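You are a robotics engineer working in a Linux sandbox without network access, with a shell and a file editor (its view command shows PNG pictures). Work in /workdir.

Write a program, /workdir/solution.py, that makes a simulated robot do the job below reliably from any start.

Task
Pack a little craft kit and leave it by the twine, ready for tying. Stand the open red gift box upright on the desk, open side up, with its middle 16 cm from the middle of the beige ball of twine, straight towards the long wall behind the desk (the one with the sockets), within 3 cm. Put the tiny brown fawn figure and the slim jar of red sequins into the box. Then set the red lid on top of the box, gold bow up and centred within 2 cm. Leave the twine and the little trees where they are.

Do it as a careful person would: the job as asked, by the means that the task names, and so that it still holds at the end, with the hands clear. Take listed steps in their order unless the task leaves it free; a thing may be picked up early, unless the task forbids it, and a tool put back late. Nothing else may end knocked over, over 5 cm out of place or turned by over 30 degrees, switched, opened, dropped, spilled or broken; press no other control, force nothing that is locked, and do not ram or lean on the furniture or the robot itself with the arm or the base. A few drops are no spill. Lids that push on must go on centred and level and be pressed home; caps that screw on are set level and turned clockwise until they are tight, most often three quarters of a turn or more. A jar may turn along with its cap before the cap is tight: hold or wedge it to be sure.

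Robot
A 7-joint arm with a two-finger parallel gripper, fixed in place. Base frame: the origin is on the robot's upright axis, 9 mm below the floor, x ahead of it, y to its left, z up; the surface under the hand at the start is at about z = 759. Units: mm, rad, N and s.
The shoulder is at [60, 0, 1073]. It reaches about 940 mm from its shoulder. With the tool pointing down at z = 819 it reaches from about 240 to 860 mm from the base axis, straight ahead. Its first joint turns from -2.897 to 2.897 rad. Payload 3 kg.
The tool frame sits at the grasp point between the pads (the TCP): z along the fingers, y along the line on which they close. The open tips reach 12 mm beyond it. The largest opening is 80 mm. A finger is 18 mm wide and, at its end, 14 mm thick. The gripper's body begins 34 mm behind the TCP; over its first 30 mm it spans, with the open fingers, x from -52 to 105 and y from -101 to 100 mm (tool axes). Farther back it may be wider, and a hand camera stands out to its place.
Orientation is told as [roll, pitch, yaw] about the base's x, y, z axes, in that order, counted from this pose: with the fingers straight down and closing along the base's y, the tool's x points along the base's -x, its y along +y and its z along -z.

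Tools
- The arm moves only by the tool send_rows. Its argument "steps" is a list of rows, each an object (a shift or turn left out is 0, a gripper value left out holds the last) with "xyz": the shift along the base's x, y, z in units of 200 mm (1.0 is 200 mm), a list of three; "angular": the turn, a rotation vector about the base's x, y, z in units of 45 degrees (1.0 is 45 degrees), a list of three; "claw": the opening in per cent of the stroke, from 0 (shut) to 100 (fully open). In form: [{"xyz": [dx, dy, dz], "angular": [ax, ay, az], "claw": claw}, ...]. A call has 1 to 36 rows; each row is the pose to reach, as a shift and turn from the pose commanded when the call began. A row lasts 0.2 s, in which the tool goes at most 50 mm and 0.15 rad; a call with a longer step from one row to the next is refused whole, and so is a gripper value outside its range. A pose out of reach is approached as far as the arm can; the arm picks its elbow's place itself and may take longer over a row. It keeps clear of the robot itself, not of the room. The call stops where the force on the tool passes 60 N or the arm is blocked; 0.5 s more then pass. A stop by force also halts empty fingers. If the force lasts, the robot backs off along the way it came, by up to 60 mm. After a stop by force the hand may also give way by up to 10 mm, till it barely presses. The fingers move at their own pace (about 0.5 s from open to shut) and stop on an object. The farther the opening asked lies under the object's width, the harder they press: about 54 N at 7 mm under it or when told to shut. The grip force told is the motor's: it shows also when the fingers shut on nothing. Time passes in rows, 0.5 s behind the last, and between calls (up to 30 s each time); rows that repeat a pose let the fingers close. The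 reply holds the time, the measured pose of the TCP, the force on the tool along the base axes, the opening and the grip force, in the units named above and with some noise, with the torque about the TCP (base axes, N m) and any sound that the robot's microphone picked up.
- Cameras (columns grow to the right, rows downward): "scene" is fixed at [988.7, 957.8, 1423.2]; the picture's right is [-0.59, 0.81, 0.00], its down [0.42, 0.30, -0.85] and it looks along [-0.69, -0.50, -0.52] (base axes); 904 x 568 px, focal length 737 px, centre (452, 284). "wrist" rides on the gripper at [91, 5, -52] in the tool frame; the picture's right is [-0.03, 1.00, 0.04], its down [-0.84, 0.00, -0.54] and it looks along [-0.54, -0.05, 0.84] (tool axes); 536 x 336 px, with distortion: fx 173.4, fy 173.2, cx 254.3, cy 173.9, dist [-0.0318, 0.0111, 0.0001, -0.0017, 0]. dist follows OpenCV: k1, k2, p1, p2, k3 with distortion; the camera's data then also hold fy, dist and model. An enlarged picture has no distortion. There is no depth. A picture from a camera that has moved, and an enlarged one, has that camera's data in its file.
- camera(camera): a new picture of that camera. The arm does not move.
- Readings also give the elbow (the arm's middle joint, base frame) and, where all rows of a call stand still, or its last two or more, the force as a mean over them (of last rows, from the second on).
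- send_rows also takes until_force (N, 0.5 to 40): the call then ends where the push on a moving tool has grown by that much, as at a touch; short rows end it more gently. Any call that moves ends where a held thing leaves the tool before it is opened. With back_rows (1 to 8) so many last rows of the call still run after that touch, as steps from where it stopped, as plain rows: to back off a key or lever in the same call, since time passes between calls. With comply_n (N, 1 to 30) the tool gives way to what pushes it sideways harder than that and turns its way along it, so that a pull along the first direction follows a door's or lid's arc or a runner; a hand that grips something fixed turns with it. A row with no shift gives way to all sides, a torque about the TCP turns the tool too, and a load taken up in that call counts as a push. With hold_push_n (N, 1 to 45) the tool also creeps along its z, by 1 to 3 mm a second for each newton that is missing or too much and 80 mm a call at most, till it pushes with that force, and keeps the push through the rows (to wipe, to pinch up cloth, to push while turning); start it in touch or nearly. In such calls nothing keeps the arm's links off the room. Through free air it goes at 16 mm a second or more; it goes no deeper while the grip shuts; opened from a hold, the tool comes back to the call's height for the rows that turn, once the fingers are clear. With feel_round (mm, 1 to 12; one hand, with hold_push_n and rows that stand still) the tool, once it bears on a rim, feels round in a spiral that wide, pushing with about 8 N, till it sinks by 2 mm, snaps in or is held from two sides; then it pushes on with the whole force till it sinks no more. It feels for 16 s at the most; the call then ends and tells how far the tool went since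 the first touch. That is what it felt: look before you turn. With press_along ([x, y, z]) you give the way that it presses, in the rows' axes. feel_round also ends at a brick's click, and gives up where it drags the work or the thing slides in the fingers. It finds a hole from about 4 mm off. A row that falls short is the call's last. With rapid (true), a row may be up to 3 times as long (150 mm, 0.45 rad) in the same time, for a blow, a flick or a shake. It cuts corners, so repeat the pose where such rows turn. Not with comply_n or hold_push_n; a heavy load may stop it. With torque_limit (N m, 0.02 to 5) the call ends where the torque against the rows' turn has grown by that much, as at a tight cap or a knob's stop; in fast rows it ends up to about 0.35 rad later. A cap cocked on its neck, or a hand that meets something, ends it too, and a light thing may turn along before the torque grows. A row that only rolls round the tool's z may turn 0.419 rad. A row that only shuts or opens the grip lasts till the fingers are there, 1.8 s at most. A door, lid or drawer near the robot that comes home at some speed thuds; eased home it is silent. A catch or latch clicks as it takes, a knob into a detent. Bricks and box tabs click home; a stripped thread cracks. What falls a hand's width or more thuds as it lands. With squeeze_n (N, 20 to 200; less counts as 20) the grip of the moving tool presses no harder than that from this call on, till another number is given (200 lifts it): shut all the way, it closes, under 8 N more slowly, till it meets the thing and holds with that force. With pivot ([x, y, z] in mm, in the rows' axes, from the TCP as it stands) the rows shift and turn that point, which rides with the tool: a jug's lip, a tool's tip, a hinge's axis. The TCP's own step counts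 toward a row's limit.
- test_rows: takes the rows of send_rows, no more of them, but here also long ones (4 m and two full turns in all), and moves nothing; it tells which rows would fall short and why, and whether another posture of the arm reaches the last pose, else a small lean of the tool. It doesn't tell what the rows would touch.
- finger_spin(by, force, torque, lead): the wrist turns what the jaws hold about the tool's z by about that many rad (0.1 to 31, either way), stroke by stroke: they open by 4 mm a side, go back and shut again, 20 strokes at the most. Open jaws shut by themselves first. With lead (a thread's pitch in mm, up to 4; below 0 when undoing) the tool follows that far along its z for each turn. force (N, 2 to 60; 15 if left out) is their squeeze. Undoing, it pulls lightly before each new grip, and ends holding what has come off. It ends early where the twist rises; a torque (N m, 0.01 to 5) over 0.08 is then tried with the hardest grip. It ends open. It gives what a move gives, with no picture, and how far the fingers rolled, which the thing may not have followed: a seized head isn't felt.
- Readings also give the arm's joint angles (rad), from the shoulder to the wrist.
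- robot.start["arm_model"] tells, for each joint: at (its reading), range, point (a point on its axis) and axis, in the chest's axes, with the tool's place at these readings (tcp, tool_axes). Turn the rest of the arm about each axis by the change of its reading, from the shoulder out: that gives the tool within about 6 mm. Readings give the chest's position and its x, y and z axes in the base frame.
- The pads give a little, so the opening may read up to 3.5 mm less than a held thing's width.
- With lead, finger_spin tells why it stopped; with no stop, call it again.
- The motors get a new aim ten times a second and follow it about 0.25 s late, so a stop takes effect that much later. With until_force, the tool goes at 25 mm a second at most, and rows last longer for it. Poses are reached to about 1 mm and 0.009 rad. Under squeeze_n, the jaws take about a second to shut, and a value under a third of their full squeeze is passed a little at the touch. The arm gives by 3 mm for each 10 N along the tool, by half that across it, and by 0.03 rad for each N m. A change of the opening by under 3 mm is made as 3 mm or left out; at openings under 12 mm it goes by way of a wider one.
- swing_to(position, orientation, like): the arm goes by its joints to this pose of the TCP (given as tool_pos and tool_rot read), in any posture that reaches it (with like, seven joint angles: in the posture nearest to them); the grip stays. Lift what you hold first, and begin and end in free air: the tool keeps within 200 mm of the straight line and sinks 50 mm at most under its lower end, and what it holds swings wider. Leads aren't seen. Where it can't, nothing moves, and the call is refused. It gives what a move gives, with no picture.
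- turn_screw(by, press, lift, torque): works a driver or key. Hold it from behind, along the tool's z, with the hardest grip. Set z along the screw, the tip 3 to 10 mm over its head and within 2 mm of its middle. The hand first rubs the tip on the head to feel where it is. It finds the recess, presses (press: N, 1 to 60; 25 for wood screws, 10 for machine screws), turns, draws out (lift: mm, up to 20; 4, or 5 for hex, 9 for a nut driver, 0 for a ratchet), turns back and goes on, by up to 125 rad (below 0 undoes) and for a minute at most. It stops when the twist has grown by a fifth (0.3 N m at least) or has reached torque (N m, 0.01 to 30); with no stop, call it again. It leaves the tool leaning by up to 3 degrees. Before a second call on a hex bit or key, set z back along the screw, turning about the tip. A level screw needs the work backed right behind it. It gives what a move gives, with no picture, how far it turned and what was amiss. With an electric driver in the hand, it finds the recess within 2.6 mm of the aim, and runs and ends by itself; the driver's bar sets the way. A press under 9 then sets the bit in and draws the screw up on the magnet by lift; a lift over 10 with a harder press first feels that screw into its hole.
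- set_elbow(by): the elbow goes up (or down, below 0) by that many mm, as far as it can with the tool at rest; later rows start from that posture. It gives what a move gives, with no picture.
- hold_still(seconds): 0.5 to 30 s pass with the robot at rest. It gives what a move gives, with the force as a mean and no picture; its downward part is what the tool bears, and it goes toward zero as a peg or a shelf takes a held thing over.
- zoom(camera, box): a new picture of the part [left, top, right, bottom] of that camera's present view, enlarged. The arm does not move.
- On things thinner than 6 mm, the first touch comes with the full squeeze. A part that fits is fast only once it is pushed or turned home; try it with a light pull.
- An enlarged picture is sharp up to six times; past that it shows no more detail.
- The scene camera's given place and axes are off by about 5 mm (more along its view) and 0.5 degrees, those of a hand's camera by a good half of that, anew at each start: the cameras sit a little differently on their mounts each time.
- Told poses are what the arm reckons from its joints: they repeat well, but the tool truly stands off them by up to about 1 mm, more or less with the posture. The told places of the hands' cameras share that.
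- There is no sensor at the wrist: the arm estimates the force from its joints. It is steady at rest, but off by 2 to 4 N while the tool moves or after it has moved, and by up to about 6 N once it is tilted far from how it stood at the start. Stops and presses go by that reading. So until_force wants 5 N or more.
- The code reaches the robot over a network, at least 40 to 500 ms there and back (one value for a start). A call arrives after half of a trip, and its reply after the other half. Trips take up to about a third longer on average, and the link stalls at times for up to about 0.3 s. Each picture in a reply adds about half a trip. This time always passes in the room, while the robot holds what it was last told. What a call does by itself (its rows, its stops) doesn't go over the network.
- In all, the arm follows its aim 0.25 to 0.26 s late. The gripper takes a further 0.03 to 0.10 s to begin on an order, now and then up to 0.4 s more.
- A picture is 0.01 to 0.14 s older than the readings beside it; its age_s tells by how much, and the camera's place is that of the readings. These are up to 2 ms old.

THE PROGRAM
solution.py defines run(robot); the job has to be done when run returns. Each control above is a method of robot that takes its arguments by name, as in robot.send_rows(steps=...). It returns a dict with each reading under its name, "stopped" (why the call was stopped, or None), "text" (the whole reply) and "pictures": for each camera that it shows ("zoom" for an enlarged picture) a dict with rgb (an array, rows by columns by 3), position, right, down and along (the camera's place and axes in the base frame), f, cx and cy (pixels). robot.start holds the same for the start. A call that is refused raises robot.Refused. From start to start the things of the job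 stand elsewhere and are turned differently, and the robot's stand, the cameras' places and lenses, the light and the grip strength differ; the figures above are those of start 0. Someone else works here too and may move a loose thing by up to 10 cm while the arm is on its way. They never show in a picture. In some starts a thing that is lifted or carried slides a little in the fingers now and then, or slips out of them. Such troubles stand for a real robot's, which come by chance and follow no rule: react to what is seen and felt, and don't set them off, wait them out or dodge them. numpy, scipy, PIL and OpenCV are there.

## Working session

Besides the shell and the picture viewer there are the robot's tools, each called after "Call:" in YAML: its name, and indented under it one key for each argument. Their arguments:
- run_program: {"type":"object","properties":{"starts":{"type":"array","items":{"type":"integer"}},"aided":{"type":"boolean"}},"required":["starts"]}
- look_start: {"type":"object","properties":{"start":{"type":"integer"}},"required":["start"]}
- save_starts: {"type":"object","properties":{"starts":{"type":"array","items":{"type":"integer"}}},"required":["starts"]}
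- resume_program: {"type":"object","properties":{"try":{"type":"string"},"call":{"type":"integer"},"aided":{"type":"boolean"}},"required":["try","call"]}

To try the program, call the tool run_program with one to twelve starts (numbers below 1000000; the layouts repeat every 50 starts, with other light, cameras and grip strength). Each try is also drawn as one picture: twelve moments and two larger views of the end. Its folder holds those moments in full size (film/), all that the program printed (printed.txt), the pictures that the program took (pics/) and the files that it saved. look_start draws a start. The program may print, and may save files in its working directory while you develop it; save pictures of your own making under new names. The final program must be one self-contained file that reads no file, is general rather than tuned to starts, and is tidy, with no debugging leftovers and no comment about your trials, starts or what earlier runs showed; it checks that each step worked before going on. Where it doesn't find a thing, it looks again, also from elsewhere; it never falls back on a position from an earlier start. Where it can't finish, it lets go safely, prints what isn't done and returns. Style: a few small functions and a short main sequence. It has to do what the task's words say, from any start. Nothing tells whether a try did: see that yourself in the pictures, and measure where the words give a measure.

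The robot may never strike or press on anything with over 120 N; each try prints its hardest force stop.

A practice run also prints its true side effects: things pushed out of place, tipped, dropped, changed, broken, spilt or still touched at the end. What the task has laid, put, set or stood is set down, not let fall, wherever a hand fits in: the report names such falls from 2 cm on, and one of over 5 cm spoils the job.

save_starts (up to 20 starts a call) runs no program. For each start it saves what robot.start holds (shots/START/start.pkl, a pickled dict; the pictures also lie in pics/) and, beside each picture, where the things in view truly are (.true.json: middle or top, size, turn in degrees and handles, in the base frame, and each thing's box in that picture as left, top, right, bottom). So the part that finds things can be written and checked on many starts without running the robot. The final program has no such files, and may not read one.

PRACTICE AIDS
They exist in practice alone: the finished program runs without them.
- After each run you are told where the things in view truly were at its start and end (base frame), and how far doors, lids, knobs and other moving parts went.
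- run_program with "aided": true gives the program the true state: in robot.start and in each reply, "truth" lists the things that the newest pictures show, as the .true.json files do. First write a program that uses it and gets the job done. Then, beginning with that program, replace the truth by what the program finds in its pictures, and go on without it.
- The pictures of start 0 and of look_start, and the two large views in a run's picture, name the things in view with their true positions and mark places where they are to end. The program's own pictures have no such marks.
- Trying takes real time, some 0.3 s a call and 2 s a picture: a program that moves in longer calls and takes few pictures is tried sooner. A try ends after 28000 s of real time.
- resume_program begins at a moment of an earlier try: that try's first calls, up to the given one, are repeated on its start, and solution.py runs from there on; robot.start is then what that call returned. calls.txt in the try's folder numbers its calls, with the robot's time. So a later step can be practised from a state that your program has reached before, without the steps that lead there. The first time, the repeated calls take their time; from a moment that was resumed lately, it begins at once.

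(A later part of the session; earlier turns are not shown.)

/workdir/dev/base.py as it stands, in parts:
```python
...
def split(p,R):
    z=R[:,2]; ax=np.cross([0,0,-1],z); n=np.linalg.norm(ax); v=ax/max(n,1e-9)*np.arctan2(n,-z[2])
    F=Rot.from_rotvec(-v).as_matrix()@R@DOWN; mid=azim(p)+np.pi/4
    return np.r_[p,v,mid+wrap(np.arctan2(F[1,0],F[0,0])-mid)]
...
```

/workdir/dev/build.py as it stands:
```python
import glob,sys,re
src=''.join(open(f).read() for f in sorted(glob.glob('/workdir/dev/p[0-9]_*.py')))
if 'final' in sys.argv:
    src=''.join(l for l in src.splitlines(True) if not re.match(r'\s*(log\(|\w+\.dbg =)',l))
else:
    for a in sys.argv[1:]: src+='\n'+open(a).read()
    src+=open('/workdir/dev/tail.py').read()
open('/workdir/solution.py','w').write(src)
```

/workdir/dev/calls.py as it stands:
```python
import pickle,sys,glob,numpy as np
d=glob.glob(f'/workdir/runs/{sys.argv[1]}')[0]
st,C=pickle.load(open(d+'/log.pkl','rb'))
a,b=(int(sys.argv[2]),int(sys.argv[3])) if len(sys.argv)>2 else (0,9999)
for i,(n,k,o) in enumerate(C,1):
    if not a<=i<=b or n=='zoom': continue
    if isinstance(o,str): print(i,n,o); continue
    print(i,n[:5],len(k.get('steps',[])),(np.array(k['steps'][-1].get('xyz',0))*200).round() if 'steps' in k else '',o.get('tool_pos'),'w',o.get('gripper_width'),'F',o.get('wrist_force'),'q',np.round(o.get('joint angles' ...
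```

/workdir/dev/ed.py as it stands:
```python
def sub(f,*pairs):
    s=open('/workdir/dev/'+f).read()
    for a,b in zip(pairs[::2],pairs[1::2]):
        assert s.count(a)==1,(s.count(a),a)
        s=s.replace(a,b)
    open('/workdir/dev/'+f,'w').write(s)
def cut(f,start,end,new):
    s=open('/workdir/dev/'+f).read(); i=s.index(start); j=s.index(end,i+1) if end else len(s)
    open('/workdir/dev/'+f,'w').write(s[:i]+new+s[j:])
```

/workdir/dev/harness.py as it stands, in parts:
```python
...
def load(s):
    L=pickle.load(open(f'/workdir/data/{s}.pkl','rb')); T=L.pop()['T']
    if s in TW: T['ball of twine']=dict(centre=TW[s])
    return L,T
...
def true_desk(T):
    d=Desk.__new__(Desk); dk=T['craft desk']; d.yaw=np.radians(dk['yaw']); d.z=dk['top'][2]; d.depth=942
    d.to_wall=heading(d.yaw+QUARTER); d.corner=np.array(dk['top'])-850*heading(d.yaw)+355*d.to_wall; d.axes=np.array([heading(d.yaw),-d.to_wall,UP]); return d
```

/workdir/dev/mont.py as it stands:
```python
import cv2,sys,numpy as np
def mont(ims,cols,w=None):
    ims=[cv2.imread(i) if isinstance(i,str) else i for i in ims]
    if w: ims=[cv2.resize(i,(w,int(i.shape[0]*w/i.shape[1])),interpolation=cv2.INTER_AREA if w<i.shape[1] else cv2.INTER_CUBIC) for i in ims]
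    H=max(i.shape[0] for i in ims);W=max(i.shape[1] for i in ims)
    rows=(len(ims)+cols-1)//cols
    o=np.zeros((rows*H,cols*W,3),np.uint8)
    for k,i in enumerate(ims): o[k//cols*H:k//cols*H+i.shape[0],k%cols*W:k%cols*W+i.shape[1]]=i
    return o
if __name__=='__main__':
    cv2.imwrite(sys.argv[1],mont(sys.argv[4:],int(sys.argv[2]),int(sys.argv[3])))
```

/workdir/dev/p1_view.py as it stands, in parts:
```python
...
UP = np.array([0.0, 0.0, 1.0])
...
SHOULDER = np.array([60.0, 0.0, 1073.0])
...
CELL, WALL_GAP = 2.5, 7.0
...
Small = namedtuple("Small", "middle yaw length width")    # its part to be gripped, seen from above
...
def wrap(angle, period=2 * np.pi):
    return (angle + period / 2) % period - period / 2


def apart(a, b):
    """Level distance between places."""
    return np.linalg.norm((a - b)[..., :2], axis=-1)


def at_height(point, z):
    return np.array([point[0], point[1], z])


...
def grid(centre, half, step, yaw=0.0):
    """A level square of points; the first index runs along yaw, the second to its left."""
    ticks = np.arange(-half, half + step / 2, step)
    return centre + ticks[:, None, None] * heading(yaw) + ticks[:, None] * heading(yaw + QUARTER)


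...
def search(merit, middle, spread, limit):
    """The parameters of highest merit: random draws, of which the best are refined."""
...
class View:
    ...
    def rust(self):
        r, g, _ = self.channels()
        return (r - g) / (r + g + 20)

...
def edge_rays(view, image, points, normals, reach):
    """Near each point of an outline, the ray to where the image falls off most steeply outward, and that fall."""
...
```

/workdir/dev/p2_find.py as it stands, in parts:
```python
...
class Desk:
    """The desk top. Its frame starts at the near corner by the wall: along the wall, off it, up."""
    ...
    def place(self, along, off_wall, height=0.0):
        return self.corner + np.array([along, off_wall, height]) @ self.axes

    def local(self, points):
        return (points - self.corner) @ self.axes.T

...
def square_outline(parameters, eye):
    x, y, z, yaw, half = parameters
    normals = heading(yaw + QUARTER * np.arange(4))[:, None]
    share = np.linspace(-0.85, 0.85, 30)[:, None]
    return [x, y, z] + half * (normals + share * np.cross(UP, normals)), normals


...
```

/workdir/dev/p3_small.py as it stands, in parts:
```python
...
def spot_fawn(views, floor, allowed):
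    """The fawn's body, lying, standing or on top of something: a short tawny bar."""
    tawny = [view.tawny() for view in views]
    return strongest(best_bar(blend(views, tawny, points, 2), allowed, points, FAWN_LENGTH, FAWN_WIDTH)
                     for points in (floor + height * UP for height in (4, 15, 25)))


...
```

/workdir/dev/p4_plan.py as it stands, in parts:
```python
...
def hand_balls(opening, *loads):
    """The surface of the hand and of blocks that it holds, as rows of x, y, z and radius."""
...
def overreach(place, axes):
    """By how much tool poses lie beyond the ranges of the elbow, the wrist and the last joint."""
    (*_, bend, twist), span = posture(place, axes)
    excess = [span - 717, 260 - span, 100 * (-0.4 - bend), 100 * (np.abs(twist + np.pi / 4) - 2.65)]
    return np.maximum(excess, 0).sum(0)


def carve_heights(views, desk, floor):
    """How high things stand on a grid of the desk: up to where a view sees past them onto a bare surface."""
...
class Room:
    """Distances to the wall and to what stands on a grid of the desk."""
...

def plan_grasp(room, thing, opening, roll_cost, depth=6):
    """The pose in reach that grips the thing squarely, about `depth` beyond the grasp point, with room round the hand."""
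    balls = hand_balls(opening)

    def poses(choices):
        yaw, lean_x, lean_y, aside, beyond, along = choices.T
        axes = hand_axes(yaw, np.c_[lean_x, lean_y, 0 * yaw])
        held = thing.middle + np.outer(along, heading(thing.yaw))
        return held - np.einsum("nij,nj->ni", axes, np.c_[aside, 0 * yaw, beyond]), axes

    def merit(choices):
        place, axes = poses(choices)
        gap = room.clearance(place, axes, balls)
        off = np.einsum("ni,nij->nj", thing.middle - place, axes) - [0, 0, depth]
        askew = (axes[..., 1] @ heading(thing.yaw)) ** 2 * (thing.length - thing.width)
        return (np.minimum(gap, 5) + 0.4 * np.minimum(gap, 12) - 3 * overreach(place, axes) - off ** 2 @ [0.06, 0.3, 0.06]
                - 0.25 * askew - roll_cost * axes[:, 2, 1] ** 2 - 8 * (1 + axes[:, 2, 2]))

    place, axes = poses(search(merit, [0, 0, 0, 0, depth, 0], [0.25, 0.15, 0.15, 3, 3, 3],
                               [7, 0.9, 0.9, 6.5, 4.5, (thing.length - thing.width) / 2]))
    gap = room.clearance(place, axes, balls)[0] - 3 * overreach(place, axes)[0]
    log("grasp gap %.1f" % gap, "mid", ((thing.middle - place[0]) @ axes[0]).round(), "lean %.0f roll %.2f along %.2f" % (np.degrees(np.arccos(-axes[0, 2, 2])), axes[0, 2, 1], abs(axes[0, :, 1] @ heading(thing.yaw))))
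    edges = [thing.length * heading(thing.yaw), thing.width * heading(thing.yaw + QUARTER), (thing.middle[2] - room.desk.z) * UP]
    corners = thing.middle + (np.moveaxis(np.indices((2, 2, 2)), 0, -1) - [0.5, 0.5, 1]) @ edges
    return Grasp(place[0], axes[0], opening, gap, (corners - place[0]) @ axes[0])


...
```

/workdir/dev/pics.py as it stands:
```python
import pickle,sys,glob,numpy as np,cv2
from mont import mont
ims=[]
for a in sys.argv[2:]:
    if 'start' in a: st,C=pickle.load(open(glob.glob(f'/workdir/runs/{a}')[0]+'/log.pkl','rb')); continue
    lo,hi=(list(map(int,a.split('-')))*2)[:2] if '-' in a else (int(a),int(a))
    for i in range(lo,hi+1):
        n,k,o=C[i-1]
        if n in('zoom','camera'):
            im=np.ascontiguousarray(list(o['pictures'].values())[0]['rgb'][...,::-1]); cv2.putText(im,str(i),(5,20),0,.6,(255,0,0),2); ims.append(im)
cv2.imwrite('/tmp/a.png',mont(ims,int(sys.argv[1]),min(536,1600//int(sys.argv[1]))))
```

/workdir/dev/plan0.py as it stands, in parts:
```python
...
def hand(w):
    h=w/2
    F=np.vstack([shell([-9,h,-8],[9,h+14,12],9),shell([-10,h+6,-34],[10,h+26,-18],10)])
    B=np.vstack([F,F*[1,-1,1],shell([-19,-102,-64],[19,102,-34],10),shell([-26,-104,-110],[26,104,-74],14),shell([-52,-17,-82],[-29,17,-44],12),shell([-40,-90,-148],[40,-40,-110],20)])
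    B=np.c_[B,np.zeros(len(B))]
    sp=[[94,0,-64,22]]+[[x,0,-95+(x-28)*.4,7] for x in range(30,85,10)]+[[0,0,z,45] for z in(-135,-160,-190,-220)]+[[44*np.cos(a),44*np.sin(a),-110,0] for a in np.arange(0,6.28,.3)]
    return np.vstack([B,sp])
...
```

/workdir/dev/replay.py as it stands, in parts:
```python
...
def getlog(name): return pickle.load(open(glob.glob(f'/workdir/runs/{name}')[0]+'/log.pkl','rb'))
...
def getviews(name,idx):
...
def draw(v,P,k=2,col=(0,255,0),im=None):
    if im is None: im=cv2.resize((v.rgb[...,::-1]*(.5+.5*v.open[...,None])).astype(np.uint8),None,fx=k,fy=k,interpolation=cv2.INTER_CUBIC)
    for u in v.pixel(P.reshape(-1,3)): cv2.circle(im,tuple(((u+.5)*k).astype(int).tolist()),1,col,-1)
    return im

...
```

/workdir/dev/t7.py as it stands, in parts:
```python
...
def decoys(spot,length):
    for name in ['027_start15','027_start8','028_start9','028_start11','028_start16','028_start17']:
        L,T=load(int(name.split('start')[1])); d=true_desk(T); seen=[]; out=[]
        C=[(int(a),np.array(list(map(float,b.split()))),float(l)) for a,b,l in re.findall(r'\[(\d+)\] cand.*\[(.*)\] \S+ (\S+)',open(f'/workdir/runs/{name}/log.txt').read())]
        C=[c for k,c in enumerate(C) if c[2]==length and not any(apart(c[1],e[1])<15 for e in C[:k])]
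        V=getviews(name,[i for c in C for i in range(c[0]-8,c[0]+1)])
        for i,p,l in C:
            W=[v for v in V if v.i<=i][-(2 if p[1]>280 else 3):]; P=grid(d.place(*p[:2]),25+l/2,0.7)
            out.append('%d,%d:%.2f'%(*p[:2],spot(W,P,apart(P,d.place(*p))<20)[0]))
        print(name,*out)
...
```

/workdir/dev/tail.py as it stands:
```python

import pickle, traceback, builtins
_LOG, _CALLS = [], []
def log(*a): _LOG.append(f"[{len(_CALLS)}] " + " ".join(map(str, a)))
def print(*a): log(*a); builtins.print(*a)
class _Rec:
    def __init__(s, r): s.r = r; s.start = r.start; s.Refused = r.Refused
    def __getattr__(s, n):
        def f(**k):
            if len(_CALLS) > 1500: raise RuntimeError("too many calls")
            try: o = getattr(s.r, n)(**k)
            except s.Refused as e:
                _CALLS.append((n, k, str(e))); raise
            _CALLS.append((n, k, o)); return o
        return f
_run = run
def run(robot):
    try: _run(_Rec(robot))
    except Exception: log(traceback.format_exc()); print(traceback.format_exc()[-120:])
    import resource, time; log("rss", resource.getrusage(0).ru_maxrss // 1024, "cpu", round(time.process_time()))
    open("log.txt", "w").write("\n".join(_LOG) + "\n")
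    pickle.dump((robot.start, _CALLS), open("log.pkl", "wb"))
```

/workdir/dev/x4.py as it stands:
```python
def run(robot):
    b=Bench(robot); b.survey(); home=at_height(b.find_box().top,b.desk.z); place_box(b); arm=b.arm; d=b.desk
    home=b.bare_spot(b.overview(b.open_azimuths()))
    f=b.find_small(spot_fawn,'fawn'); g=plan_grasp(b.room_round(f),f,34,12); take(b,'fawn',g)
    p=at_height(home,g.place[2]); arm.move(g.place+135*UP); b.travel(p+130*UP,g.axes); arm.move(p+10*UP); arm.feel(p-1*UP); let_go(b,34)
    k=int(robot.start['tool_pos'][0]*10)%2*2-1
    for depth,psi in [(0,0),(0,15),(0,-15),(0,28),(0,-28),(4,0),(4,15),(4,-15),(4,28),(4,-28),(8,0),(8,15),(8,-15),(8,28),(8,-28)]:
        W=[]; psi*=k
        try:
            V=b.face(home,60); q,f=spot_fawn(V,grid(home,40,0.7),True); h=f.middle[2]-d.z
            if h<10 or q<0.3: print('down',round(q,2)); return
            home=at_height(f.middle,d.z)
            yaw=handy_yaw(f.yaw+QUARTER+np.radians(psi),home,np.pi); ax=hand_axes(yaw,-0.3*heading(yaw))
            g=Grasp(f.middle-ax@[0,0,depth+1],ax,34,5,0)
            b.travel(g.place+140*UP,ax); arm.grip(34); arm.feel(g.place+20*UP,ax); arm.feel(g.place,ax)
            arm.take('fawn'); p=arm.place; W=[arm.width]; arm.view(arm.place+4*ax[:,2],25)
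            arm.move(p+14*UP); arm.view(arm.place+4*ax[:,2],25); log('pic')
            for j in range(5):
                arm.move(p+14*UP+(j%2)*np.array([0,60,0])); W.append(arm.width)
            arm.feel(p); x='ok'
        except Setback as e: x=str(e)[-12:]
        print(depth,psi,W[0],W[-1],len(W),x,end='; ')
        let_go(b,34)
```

Call:
run_program:
  starts: [2,3,16]
  aided: true

```text
start 2: the program ran to its end; ended at 226 s after 143 calls; force stops 0; side effects: none; picture: runs/030_start2/film.png
truly, at the start (base frame, mm): gift box middle [397.0, 136.0, 790.0], turned -90.0 degrees; craft desk top [1131.0, 435.0, 742.0], turned 6.0 degrees; fawn figurine middle [389.0, 643.0, 756.0], turned 75.0 degrees; sequin jar middle [555.0, 646.0, 780.0], turned -10.0 degrees; box lid middle [646.0, -99.0, 768.0], turned -68.0 degrees; pom-pom zip bag middle [392.0, 349.0, 746.0]; berry zip bag middle [360.0, 456.0, 746.0]; dark green pom-pom middle [423.0, 366.0, 747.0], turned 6.0 degrees; light green pom-pom middle [426.0, 356.0, 747.0], turned 6.0 degrees; white pom-pom middle [430.0, 340.0, 747.0], turned 6.0 degrees; tinsel pipe cleaner middle [423.0, 415.0, 746.0]; tall green bottle-brush tree middle [360.0, 570.0, 794.0], turned 6.0 degrees; tinsel pipe cleaner middle [424.0, 420.0, 744.0]; tinsel pipe cleaner middle [422.0, 445.0, 748.0]; white pom-pom middle [438.0, 313.0, 747.0], turned 6.0 degrees; tinsel pipe cleaner middle [441.0, 435.0, 745.0]
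truly, at the end (base frame, mm): gift box middle [740.0, 241.0, 790.0], turned -83.0 degrees; craft desk top [1131.0, 435.0, 742.0], turned 6.0 degrees; fawn figurine middle [410.0, 83.0, 746.0], turned 105.0 degrees; sequin jar middle [555.0, 646.0, 780.0], turned -10.0 degrees; box lid middle [646.0, -99.0, 768.0], turned -68.0 degrees; white pom-pom middle [372.0, 290.0, 747.0], turned 6.0 degrees; white pom-pom middle [383.0, 293.0, 747.0], turned 6.0 degrees; white pom-pom middle [392.0, 297.0, 747.0], turned 6.0 degrees; white pom-pom middle [402.0, 300.0, 747.0], turned 6.0 degrees; white pom-pom middle [411.0, 303.0, 747.0], turned 6.0 degrees; white pom-pom middle [375.0, 299.0, 747.0], turned 6.0 degrees; white pom-pom middle [420.0, 306.0, 747.0], turned 7.0 degrees; white pom-pom middle [385.0, 303.0, 747.0], turned 6.0 degrees; white pom-pom middle [395.0, 306.0, 747.0], turned 6.0 degrees; white pom-pom middle [429.0, 309.0, 747.0], turned 6.0 degrees; white pom-pom middle [404.0, 309.0, 747.0], turned 6.0 degrees
down 0.49

start 3: the program ran to its end; ended at 245 s after 160 calls; force stops 0; side effects: fawn is still touched; picture: runs/030_start3/film.png
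truly, at the start (base frame, mm): gift box middle [499.0, 50.0, 800.0], turned -87.0 degrees; fawn figurine middle [348.0, 546.0, 766.0], turned 11.0 degrees; sequin jar middle [625.0, 571.0, 790.0], turned 14.0 degrees; box lid middle [529.0, -175.0, 778.0], turned -51.0 degrees
truly, at the end (base frame, mm): gift box middle [707.0, 166.0, 800.0], turned -89.0 degrees; fawn figurine middle [416.0, 65.0, 767.0], turned 19.0 degrees; sequin jar middle [625.0, 571.0, 790.0], turned 14.0 degrees; box lid middle [529.0, -175.0, 778.0], turned -51.0 degrees; white pom-pom middle [397.0, 256.0, 757.0], turned 1.0 degrees; white pom-pom middle [408.0, 258.0, 757.0], turned 1.0 degrees; white pom-pom middle [418.0, 261.0, 757.0], turned 1.0 degrees; white pom-pom middle [427.0, 263.0, 757.0], turned 1.0 degrees; white pom-pom middle [437.0, 265.0, 757.0], turned 1.0 degrees; white pom-pom middle [446.0, 267.0, 757.0], turned 1.0 degrees; white pom-pom middle [421.0, 270.0, 757.0], turned 1.0 degrees; white pom-pom middle [455.0, 269.0, 757.0], turned 1.0 degrees; white pom-pom middle [440.0, 274.0, 757.0], turned 1.0 degrees; white pom-pom middle [465.0, 272.0, 757.0], turned 1.0 degrees; white pom-pom middle [423.0, 279.0, 757.0], turned 1.0 degrees; white pom-pom middle [451.0, 278.0, 757.0], turned 1.0 degrees
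end='; ')
    ~~~~~^^^^^^^^^^^^^^^^^^^^^^^^^^^^^^^^^^^^^^^^
TypeError: print() got an unexpected keyword argument 'end'

start 16: the program ran to its end; ended at 251 s after 153 calls; force stops 0; side effects: fawn is still touched; picture: runs/030_start16/film.png
truly, at the start (base frame, mm): gift box middle [486.0, 78.0, 807.0], turned -79.0 degrees; craft desk top [1167.0, 348.0, 758.0], turned 1.0 degrees; fawn figurine middle [336.0, 593.0, 772.0], turned 108.0 degrees; sequin jar middle [607.0, 584.0, 797.0], turned -5.0 degrees; box lid middle [606.0, -127.0, 784.0], turned -102.0 degrees; white pom-pom middle [397.0, 271.0, 764.0], turned 1.0 degrees; white pom-pom middle [408.0, 273.0, 764.0], turned 1.0 degrees; white pom-pom middle [418.0, 275.0, 764.0], turned 1.0 degrees; white pom-pom middle [404.0, 289.0, 764.0], turned 1.0 degrees; white pom-pom middle [428.0, 278.0, 763.0], turned 1.0 degrees; white pom-pom middle [431.0, 287.0, 764.0], turned 1.0 degrees; white pom-pom middle [437.0, 280.0, 763.0], turned 1.0 degrees; neon yellow pom-pom middle [417.0, 312.0, 763.0], turned 1.0 degrees; white pom-pom middle [447.0, 282.0, 763.0], turned 1.0 degrees; white pom-pom middle [456.0, 284.0, 764.0], turned 1.0 degrees; dark green pom-pom middle [399.0, 326.0, 764.0], turned 1.0 degrees
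truly, at the end (base frame, mm): gift box middle [767.0, 208.0, 807.0], turned -88.0 degrees; fawn figurine middle [580.0, 161.0, 773.0], turned 110.0 degrees; sequin jar middle [607.0, 584.0, 797.0], turned -5.0 degrees; box lid middle [606.0, -127.0, 784.0], turned -102.0 degrees; pine pick middle [629.0, 305.0, 776.0], turned 1.0 degrees; pine pick middle [580.0, 313.0, 775.0], turned 1.0 degrees; white pom-pom middle [465.0, 287.0, 764.0], turned 1.0 degrees; white pom-pom middle [456.0, 284.0, 764.0], turned 1.0 degrees; white pom-pom middle [447.0, 282.0, 763.0], turned 1.0 degrees; white pom-pom middle [461.0, 296.0, 763.0], turned 1.0 degrees; white pom-pom middle [452.0, 293.0, 763.0], turned 1.0 degrees; white pom-pom middle [437.0, 280.0, 763.0], turned 1.0 degrees; neon yellow pom-pom middle [462.0, 306.0, 764.0], turned 1.0 degrees; white pom-pom middle [440.0, 289.0, 763.0], turned 1.0 degrees; white pom-pom middle [452.0, 303.0, 763.0], turned 1.0 degrees; white pom-pom middle [428.0, 278.0, 763.0], turned 1.0 degrees
end='; ')
    ~~~~~^^^^^^^^^^^^^^^^^^^^^^^^^^^^^^^^^^^^^^^^
TypeError: print() got an unexpected keyword argument 'end'
```

```bash
cd /workdir/dev; sed -i "s/,end='; ')/)/" x4.py; python3 build.py x4.py
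```

```text
(no output)
```

Call:
run_program:
  starts: [3,16,17]
  aided: true

```text
start 3: the program ran to its end; ended at 352 s after 237 calls; force stops 0; side effects: none; picture: runs/031_start3/film.png
truly, at the start (base frame, mm): gift box middle [499.0, 50.0, 800.0], turned -87.0 degrees; fawn figurine middle [348.0, 546.0, 766.0], turned 11.0 degrees; sequin jar middle [625.0, 571.0, 790.0], turned 14.0 degrees; box lid middle [529.0, -175.0, 778.0], turned -51.0 degrees
truly, at the end (base frame, mm): gift box middle [709.0, 165.0, 800.0], turned -89.0 degrees; craft desk top [1166.0, 332.0, 752.0], turned 1.0 degrees; fawn figurine middle [396.0, 81.0, 756.0], turned 46.0 degrees; sequin jar middle [625.0, 571.0, 790.0], turned 14.0 degrees; box lid middle [529.0, -175.0, 778.0], turned -51.0 degrees; white pom-pom middle [397.0, 256.0, 757.0], turned 1.0 degrees; white pom-pom middle [408.0, 258.0, 757.0], turned 1.0 degrees; white pom-pom middle [418.0, 261.0, 757.0], turned 1.0 degrees; white pom-pom middle [427.0, 263.0, 757.0], turned 1.0 degrees; white pom-pom middle [437.0, 265.0, 757.0], turned 1.0 degrees; ball of twine middle [711.0, 5.0, 789.0], turned 1.0 degrees; white pom-pom middle [446.0, 267.0, 757.0], turned 1.0 degrees; white pom-pom middle [421.0, 270.0, 757.0], turned 1.0 degrees; white pom-pom middle [455.0, 269.0, 757.0], turned 1.0 degrees; white pom-pom middle [394.0, 271.0, 757.0], turned 1.0 degrees; white pom-pom middle [440.0, 274.0, 757.0], turned 1.0 degrees
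0 0 17.3 17.0 6 ok
0 15 15.9 15.9 6 ok
0 -15 17.0 17.0 6 ok
0 28 15.1 14.9 6 ok
down 0.5

start 16: the program ran to its end; ended at 290 s after 183 calls; force stops 0; side effects: none; picture: runs/031_start16/film.png
truly, at the start (base frame, mm): gift box middle [486.0, 78.0, 807.0], turned -79.0 degrees; craft desk top [1167.0, 348.0, 758.0], turned 1.0 degrees; fawn figurine middle [336.0, 593.0, 772.0], turned 108.0 degrees; sequin jar middle [607.0, 584.0, 797.0], turned -5.0 degrees; box lid middle [606.0, -127.0, 784.0], turned -102.0 degrees; white pom-pom middle [397.0, 271.0, 764.0], turned 1.0 degrees; white pom-pom middle [408.0, 273.0, 764.0], turned 1.0 degrees; white pom-pom middle [418.0, 275.0, 764.0], turned 1.0 degrees; white pom-pom middle [404.0, 289.0, 764.0], turned 1.0 degrees; white pom-pom middle [428.0, 278.0, 763.0], turned 1.0 degrees; white pom-pom middle [431.0, 287.0, 764.0], turned 1.0 degrees; white pom-pom middle [437.0, 280.0, 763.0], turned 1.0 degrees; neon yellow pom-pom middle [417.0, 312.0, 763.0], turned 1.0 degrees; white pom-pom middle [447.0, 282.0, 763.0], turned 1.0 degrees; white pom-pom middle [456.0, 284.0, 764.0], turned 1.0 degrees; dark green pom-pom middle [399.0, 326.0, 764.0], turned 1.0 degrees
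truly, at the end (base frame, mm): gift box middle [767.0, 208.0, 807.0], turned -89.0 degrees; craft desk top [1167.0, 348.0, 758.0], turned 1.0 degrees; fawn figurine middle [578.0, 148.0, 762.0], turned 132.0 degrees; sequin jar middle [607.0, 584.0, 797.0], turned -5.0 degrees; box lid middle [606.0, -127.0, 784.0], turned -102.0 degrees; ball of twine middle [775.0, 48.0, 793.0], turned 1.0 degrees; pine pick middle [629.0, 305.0, 776.0], turned 1.0 degrees; pine pick middle [580.0, 313.0, 775.0], turned 1.0 degrees; white pom-pom middle [465.0, 287.0, 764.0], turned 1.0 degrees; white pom-pom middle [456.0, 284.0, 764.0], turned 1.0 degrees; white pom-pom middle [447.0, 282.0, 763.0], turned 1.0 degrees; white pom-pom middle [461.0, 296.0, 763.0], turned 1.0 degrees; white pom-pom middle [437.0, 280.0, 763.0], turned 1.0 degrees; white pom-pom middle [452.0, 293.0, 763.0], turned 1.0 degrees; white pom-pom middle [428.0, 278.0, 763.0], turned 1.0 degrees; neon yellow pom-pom middle [462.0, 306.0, 764.0], turned 1.0 degrees
0 0 15.1 15.1 6 ok
0 15 16.2 15.9 6 ok
down 0.48

start 17: the program ran to its end; ended at 201 s after 131 calls; force stops 0; side effects: the hand isn't clear of sequin jar; picture: runs/031_start17/film.png
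truly, at the start (base frame, mm): gift box middle [651.0, -22.0, 807.0], turned 179.0 degrees; craft desk top [1234.0, 236.0, 759.0], turned 0.0 degrees; fawn figurine middle [709.0, 489.0, 772.0], turned 83.0 degrees; sequin jar middle [677.0, 510.0, 797.0], turned -3.0 degrees; box lid middle [491.0, -241.0, 785.0], turned -147.0 degrees; ball of twine middle [785.0, -70.0, 791.0], turned 0.0 degrees; tinsel pipe cleaner middle [420.0, 126.0, 770.0]
truly, at the end (base frame, mm): gift box middle [784.0, 91.0, 807.0], turned 180.0 degrees; craft desk top [1234.0, 236.0, 759.0], turned 0.0 degrees; fawn figurine middle [723.0, 483.0, 762.0], turned 78.0 degrees; sequin jar middle [677.0, 510.0, 797.0], turned -3.0 degrees; box lid middle [491.0, -241.0, 785.0], turned -147.0 degrees; sequin jar cap middle [677.0, 510.0, 832.0], turned -3.0 degrees; mini gift parcel middle [733.0, 433.0, 769.0], turned 5.0 degrees; blue bottle-brush tree middle [634.0, 494.0, 796.0], turned 0.0 degrees; mini gift parcel middle [755.0, 435.0, 769.0], turned 6.0 degrees; fir sprig middle [684.0, 419.0, 766.0], turned 0.0 degrees; fir sprig middle [664.0, 423.0, 766.0], turned 0.0 degrees; mini gift parcel middle [734.0, 411.0, 769.0], turned 6.0 degrees; mini gift parcel middle [777.0, 437.0, 769.0], turned 6.0 degrees; mini gift parcel middle [756.0, 414.0, 769.0], turned 6.0 degrees; mini teal bottle-brush tree middle [621.0, 465.0, 778.0], turned 0.0 degrees; gift parcel zip bag middle [756.0, 407.0, 768.0]
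 in note
    raise Setback("a thing slipped out of the fingers")
<run_path>.Setback: a thing slipped out of the fingers
```

```bash
cd /workdir/dev; grep -E "grasp|grip 0" ../runs/031_start17/log.txt; python3 calls.py 031_start17 127 131; A=$(grep pic ../runs/031_start3/log.txt | sed 's/\[\([0-9]*\)\].*/\1/' | awk '{printf "%d ", $1}'); B=$(grep pic ../runs/031_start16/log.txt | sed 's/\[\([0-9]*\)\].*/\1/' | awk '{printf "%d ", $1}'); python3 pics.py 3 031_start3 $A 031_start16 $B; grep -h -E "grasp" ../runs/021_start{4,7}/log.txt ../runs/022_start14/log.txt | head -12
```

```text
[67]   grip 0 3.0
[121] grasp gap 12.5 mid [-2.  0.  7.] lean 15 roll 0.22 along 0.93
[130]   grip 0 13.7
127 send_ 23 [   0.   -0. -115.] [710.6, 488.3, 800.2] w 35.7 F [0.4, -0.1, 0.7] q [0.5, 1.3, 0.1, 0.7, 0.2, 1.1, 0.8] 
128 send_ 5 [ -0.   0. -20.] [710.9, 488.2, 780.4] w 35.7 F [1.0, -0.6, 2.3] q [0.5, 1.4, 0.1, 0.6, 0.2, 1.1, 0.8] 
129 send_ 5 [-0.  0. -4.] [710.8, 489.4, 779.2] w 35.7 F [0.3, -0.9, 1.7] q [0.6, 1.4, 0.1, 0.6, 0.2, 1.1, 0.8] stopped in row 4: the force on the tool changed by
130 send_ 2 0 [710.9, 489.2, 779.5] w 13.7 F [0.1, -0.2, 1.4] q [0.6, 1.4, 0.1, 0.6, 0.2, 1.1, 0.8] 
131 send_ 7 [ -0.  -1. 136.] [710.7, 488.2, 837.8] w 0.0 F [0.2, -0.2, 0.7] q [0.5, 1.2, 0.1, 0.8, 0.2, 1.1, 0.8] stopped in row 4: the held thing left the tool; th
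[84] grasp gap 12.2 mid [-0.  0.  3.] lean 6 roll -0.01 along 0.92
[143] grasp gap 12.3 mid [ 1. -0.  6.] lean 16 roll -0.21 along 0.97
[110] grasp gap 12.3 mid [-0.  0.  3.] lean 14 roll -0.00 along 0.98
[169] grasp gap 5.6 mid [-4.  0.  7.] lean 21 roll -0.06 along 0.94
[270] grasp gap -6.1 mid [-1. -1. 11.] lean 59 roll 0.20 along 0.39
[310] grasp gap -3.6 mid [-2.  3. 13.] lean 44 roll -0.31 along 0.37
[350] grasp gap -4.3 mid [-1.  3. 12.] lean 44 roll -0.32 along 0.40
[84] grasp gap 12.7 mid [1. 0. 3.] lean 18 roll 0.02 along 1.00
[150] grasp gap 3.5 mid [1. 0. 9.] lean 38 roll 0.03 along 0.98
```

View /tmp/a.png

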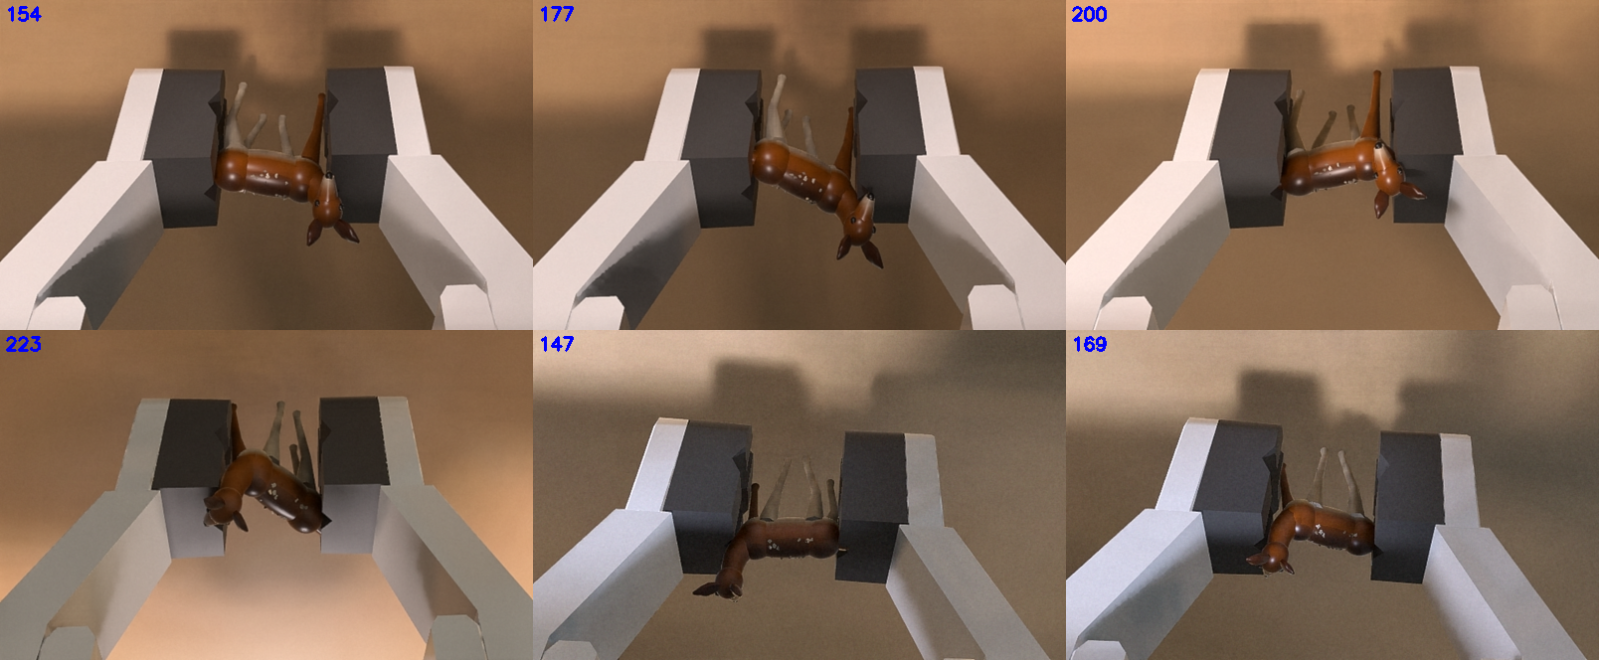

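```bash
cd /workdir/dev; cat > mkrooms.py <<'E'
from replay import *
import re
R=[]
def num(s): return np.array(list(map(float,s.split())))
for f in sorted(glob.glob('/workdir/runs/0[2-9]*/log.txt'))[::-1]:
    name=f.split('/')[-2]; s=int(name.split('start')[1]); t=open(f).read()
    if name[:3] in('023','024','025','030','031','020') or s%50>19: continue
    m=re.search(r'\[(\d+)\] cand [^\n]*\[([^\n]*15\.)\] (\S+) 21.0\n\[\d+\] grasp',t) or re.search(r'\[(\d+)\] fawn [^\n]*\] \[([^\n]*15\.)\] (\S+)',t)
    m2=re.search(r"\[(\d+)\] DATA \('fawn', \d+, (\d+)",t)
    if any(r[0]==s for r in R) or not(m or m2): continue
    L,T=load(s%50); d=true_desk(T); st,C=getlog(name); i=int((m or m2)[1])
    z=[k for k,c in enumerate(C,1) if c[0]=='zoom' and k<=i]
    V=getviews(name,z[:5]+(z[-19:-3] if m else z[-33:-17])); c=np.array(T['fawn figurine']['centre']) if 'fawn figurine' in T else d.place(*num(m[2]))
    d.z=float(re.findall(r'desk (\S+)',t)[-1]); d.corner[2]=d.z
    P=grid(at_height(c,d.z),35,.7); q,fw=spot_fawn(getviews(name,z[-3:]),P,apart(P,c)<20)
    floor=grid(at_height(fw.middle,d.z),200,CELL); H=carve_heights(V,d,floor); H[apart(floor,fw.middle)<17.5]=0
    R.append((s,d.__dict__,floor,H,tuple(fw))); print(name,round(q,2),end='; ')
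pickle.dump(sorted(R,key=lambda r:r[0]),open('/workdir/data/rooms.pkl','wb'))
E
OMP_NUM_THREADS=1 python3 mkrooms.py
cat > t9.py <<'E'
from replay import *
for a in sys.argv[1:]: exec(open(a).read())
for s,dd,floor,H,fw in pickle.load(open('/workdir/data/rooms.pkl','rb')):
    d=Desk.__new__(Desk); d.__dict__=dd; fw=Small(*fw); room=Room(d,floor,H)
    print(s,d.local(fw.middle).round()[:2],'r%.0f y%.0f'%(apart(fw.middle,SHOULDER),np.degrees(wrap(fw.yaw-d.yaw,np.pi))),end=' '); plan_grasp(room,fw,34,12,1)
E
echo; OMP_NUM_THREADS=1 python3 t9.py
```

```text
029_start7 0.57; 029_start5 0.61; 029_start3 0.66; 029_start15 0.52; 029_start10 0.55; 029_start0 0.58; 028_start9 0.53; 028_start17 0.57; 028_start16 0.58; 028_start11 0.39; 027_start8 0.56; 026_start13 0.52; 022_start14 0.53; 021_start6 0.59; 021_start4 0.63; 021_start2 0.57; 021_start1 0.6; 
0 [189.  53.] r830 y-38 grasp gap 4.7 mid [2. 0. 4.] lean 17 roll -0.15 along 0.88
1 [51. 94.] r602 y30 grasp gap 7.9 mid [-1. -0.  3.] lean 22 roll 0.05 along 0.14
2 [134.  68.] r724 y74 grasp gap 6.1 mid [ 0. -0.  5.] lean 14 roll -0.24 along 0.34
3 [ 37. 126.] r618 y10 grasp gap 12.2 mid [-0. -0.  1.] lean 4 roll 0.03 along 0.19
4 [161.  51.] r752 y27 grasp gap 7.5 mid [0. 0. 4.] lean 14 roll -0.15 along 0.92
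5 [ 25. 197.] r591 y60 grasp gap 10.3 mid [-1. -0.  3.] lean 8 roll 0.14 along 0.28
6 [202.  40.] r793 y-82 grasp gap 4.0 mid [-2. -0.  6.] lean 17 roll 0.20 along 0.08
7 [245.  29.] r827 y-21 grasp gap 5.0 mid [-4. -0.  5.] lean 20 roll 0.01 along 0.90
8 [287.  37.] r901 y24 grasp gap -10.9 mid [3. 3. 9.] lean 46 roll -0.21 along 0.43
9 [231.  41.] r736 y57 grasp gap 9.4 mid [-1. -0.  3.] lean 16 roll 0.05 along 0.44
10 [81. 96.] r635 y88 grasp gap 12.2 mid [ 1. -0.  4.] lean 12 roll -0.11 along 0.18
11 [ 31. 233.] r500 y-22 grasp gap -20.1 mid [1. 0. 6.] lean 0 roll -0.00 along 0.01
13 [351.  86.] r904 y-8 grasp gap -28.0 mid [4. 3. 7.] lean 43 roll -0.04 along 0.84
14 [360.  95.] r892 y-62 grasp gap 2.5 mid [-1. -1.  5.] lean 43 roll 0.03 along 0.99
15 [283.  33.] r902 y6 grasp gap -33.1 mid [3. 3. 7.] lean 45 roll -0.16 along 0.68
16 [22. 93.] r656 y-72 grasp gap 22.6 mid [-0. -0.  1.] lean 0 roll 0.00 along 0.01
17 [326. 100.] r815 y-88 grasp gap 11.5 mid [0. 0. 1.] lean 15 roll 0.02 along 0.76
```

```bash
cd /workdir/dev; cat > /tmp/e.py <<'E'
from ed import *
sub('p4_plan.py','''def plan_grasp(room, thing, opening, roll_cost, depth=6):
    """The pose in reach that grips the thing squarely, about `depth` beyond the grasp point, with room round the hand."""
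    balls = hand_balls(opening)
''','''def plan_grasp(room, thing, opening, roll_cost):
    """The pose in reach that grips the thing squarely and deeply, with room round the hand.

    A tall thing is taken by its top, so that it reaches the box's floor.
    """
    balls, height = hand_balls(opening), thing.middle[2] - room.desk.z
    depth = 6 if height > 50 else max(13 - height, 1)
''','''** 2 * (thing.length - thing.width)
        return (np.minimum(gap, 5) + 0.4 * np.minimum(gap, 12) - 3 * overreach(place, axes) - off ** 2 @ [0.06, 0.3, 0.06]
                - 0.25 * askew - roll_cost''','''** 2 * (thing.length - thing.width)
        return (np.minimum(gap, 4) + 0.4 * np.minimum(gap, 12) - 3 * overreach(place, axes) - 0.25 * askew
                - off ** 2 @ [0.06, 0.3, 0.06] * (1 + askew / 15) - roll_cost''',
'[0, 0, 0, 0, depth, 0]','[0, 0, 0, 0, 5, 0]','6.5, 4.5, (','6.5, 5.5, (','(thing.middle[2] - room.desk.z) * UP]','height * UP]')
E
PYTHONPATH=$PYTHONPATH:. python3 /tmp/e.py; sed -i 's/34,12,1)/34,12)/' t9.py;  OMP_NUM_THREADS=1 python3 t9.py
```

```text
0 [189.  53.] r830 y-38 grasp gap 4.1 mid [1. 0. 4.] lean 16 roll -0.14 along 0.90
1 [51. 94.] r602 y30 grasp gap 7.9 mid [-2. -0.  2.] lean 22 roll 0.03 along 0.13
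2 [134.  68.] r724 y74 grasp gap 7.9 mid [-0.  0.  6.] lean 15 roll -0.26 along 0.35
3 [ 37. 126.] r618 y10 grasp gap 12.5 mid [-0.  0.  1.] lean 2 roll 0.02 along 0.20
4 [161.  51.] r752 y27 grasp gap 7.1 mid [-1. -0.  4.] lean 13 roll -0.13 along 0.92
5 [ 25. 197.] r591 y60 grasp gap 10.3 mid [-1.  0.  3.] lean 8 roll 0.14 along 0.29
6 [202.  40.] r793 y-82 grasp gap 4.0 mid [-1.  0.  6.] lean 18 roll 0.21 along 0.05
7 [245.  29.] r827 y-21 grasp gap 4.3 mid [-3.  0.  4.] lean 21 roll -0.08 along 0.89
8 [287.  37.] r901 y24 grasp gap -6.7 mid [-4. -1. 12.] lean 42 roll 0.15 along 0.46
9 [231.  41.] r736 y57 grasp gap 9.4 mid [-1. -0.  2.] lean 16 roll 0.03 along 0.44
10 [81. 96.] r635 y88 grasp gap 11.5 mid [ 1. -0.  3.] lean 12 roll -0.09 along 0.17
11 [ 31. 233.] r500 y-22 grasp gap 12.1 mid [-0. -0. 10.] lean 2 roll 0.00 along 0.19
13 [351.  86.] r904 y-8 grasp gap -14.6 mid [ 6.  0. 11.] lean 45 roll -0.03 along 0.82
14 [360.  95.] r892 y-62 grasp gap 2.5 mid [-0. -1.  5.] lean 43 roll 0.04 along 0.99
15 [283.  33.] r902 y6 grasp gap -20.5 mid [ 0.  2. 12.] lean 47 roll -0.31 along 0.56
16 [22. 93.] r656 y-72 grasp gap 22.6 mid [-0. -0.  1.] lean 0 roll -0.00 along 0.00
17 [326. 100.] r815 y-88 grasp gap 11.5 mid [-0.  0.  2.] lean 15 roll 0.03 along 0.75
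```

```bash
cd /workdir/dev; cat > t8.py <<'E'
from replay import *
import re
ims=[]
for name,i in [('029_start7',132),('029_start0',131),('029_start15',134),('029_start15',411)]:
    t=open(f'/workdir/runs/{name}/log.txt').read(); p,y=[(b,c) for a,b,c in re.findall(r'\[(\d+)\] box \[(.*)\] (\S+)',t) if int(a)<i][-1]; p=np.array(list(map(float,p.split()))); y=np.radians(float(y))
    v=getviews(name,[i])[0]; P,N=square_outline([*p,y,64],0); _,f=edge_rays(v,-v.rust.clip(0,.3),P,N,7)
    im=draw(v,P[f>.04],1); ims.append(draw(v,P[~(f>.04)],1,(255,0,0),im)); print((f>.04).sum(1),np.isfinite(f).sum(1))
cv2.imwrite('/tmp/a.png',mont(ims,2))
E
OMP_NUM_THREADS=1 python3 t8.py
```

```text
[30 11 30  1] [30 30 30  1]
[11 30  6 19] [11 30  6 19]
[ 4 26 30 12] [30 30 30 30]
[30 14 21 30] [30 14 21 30]
```

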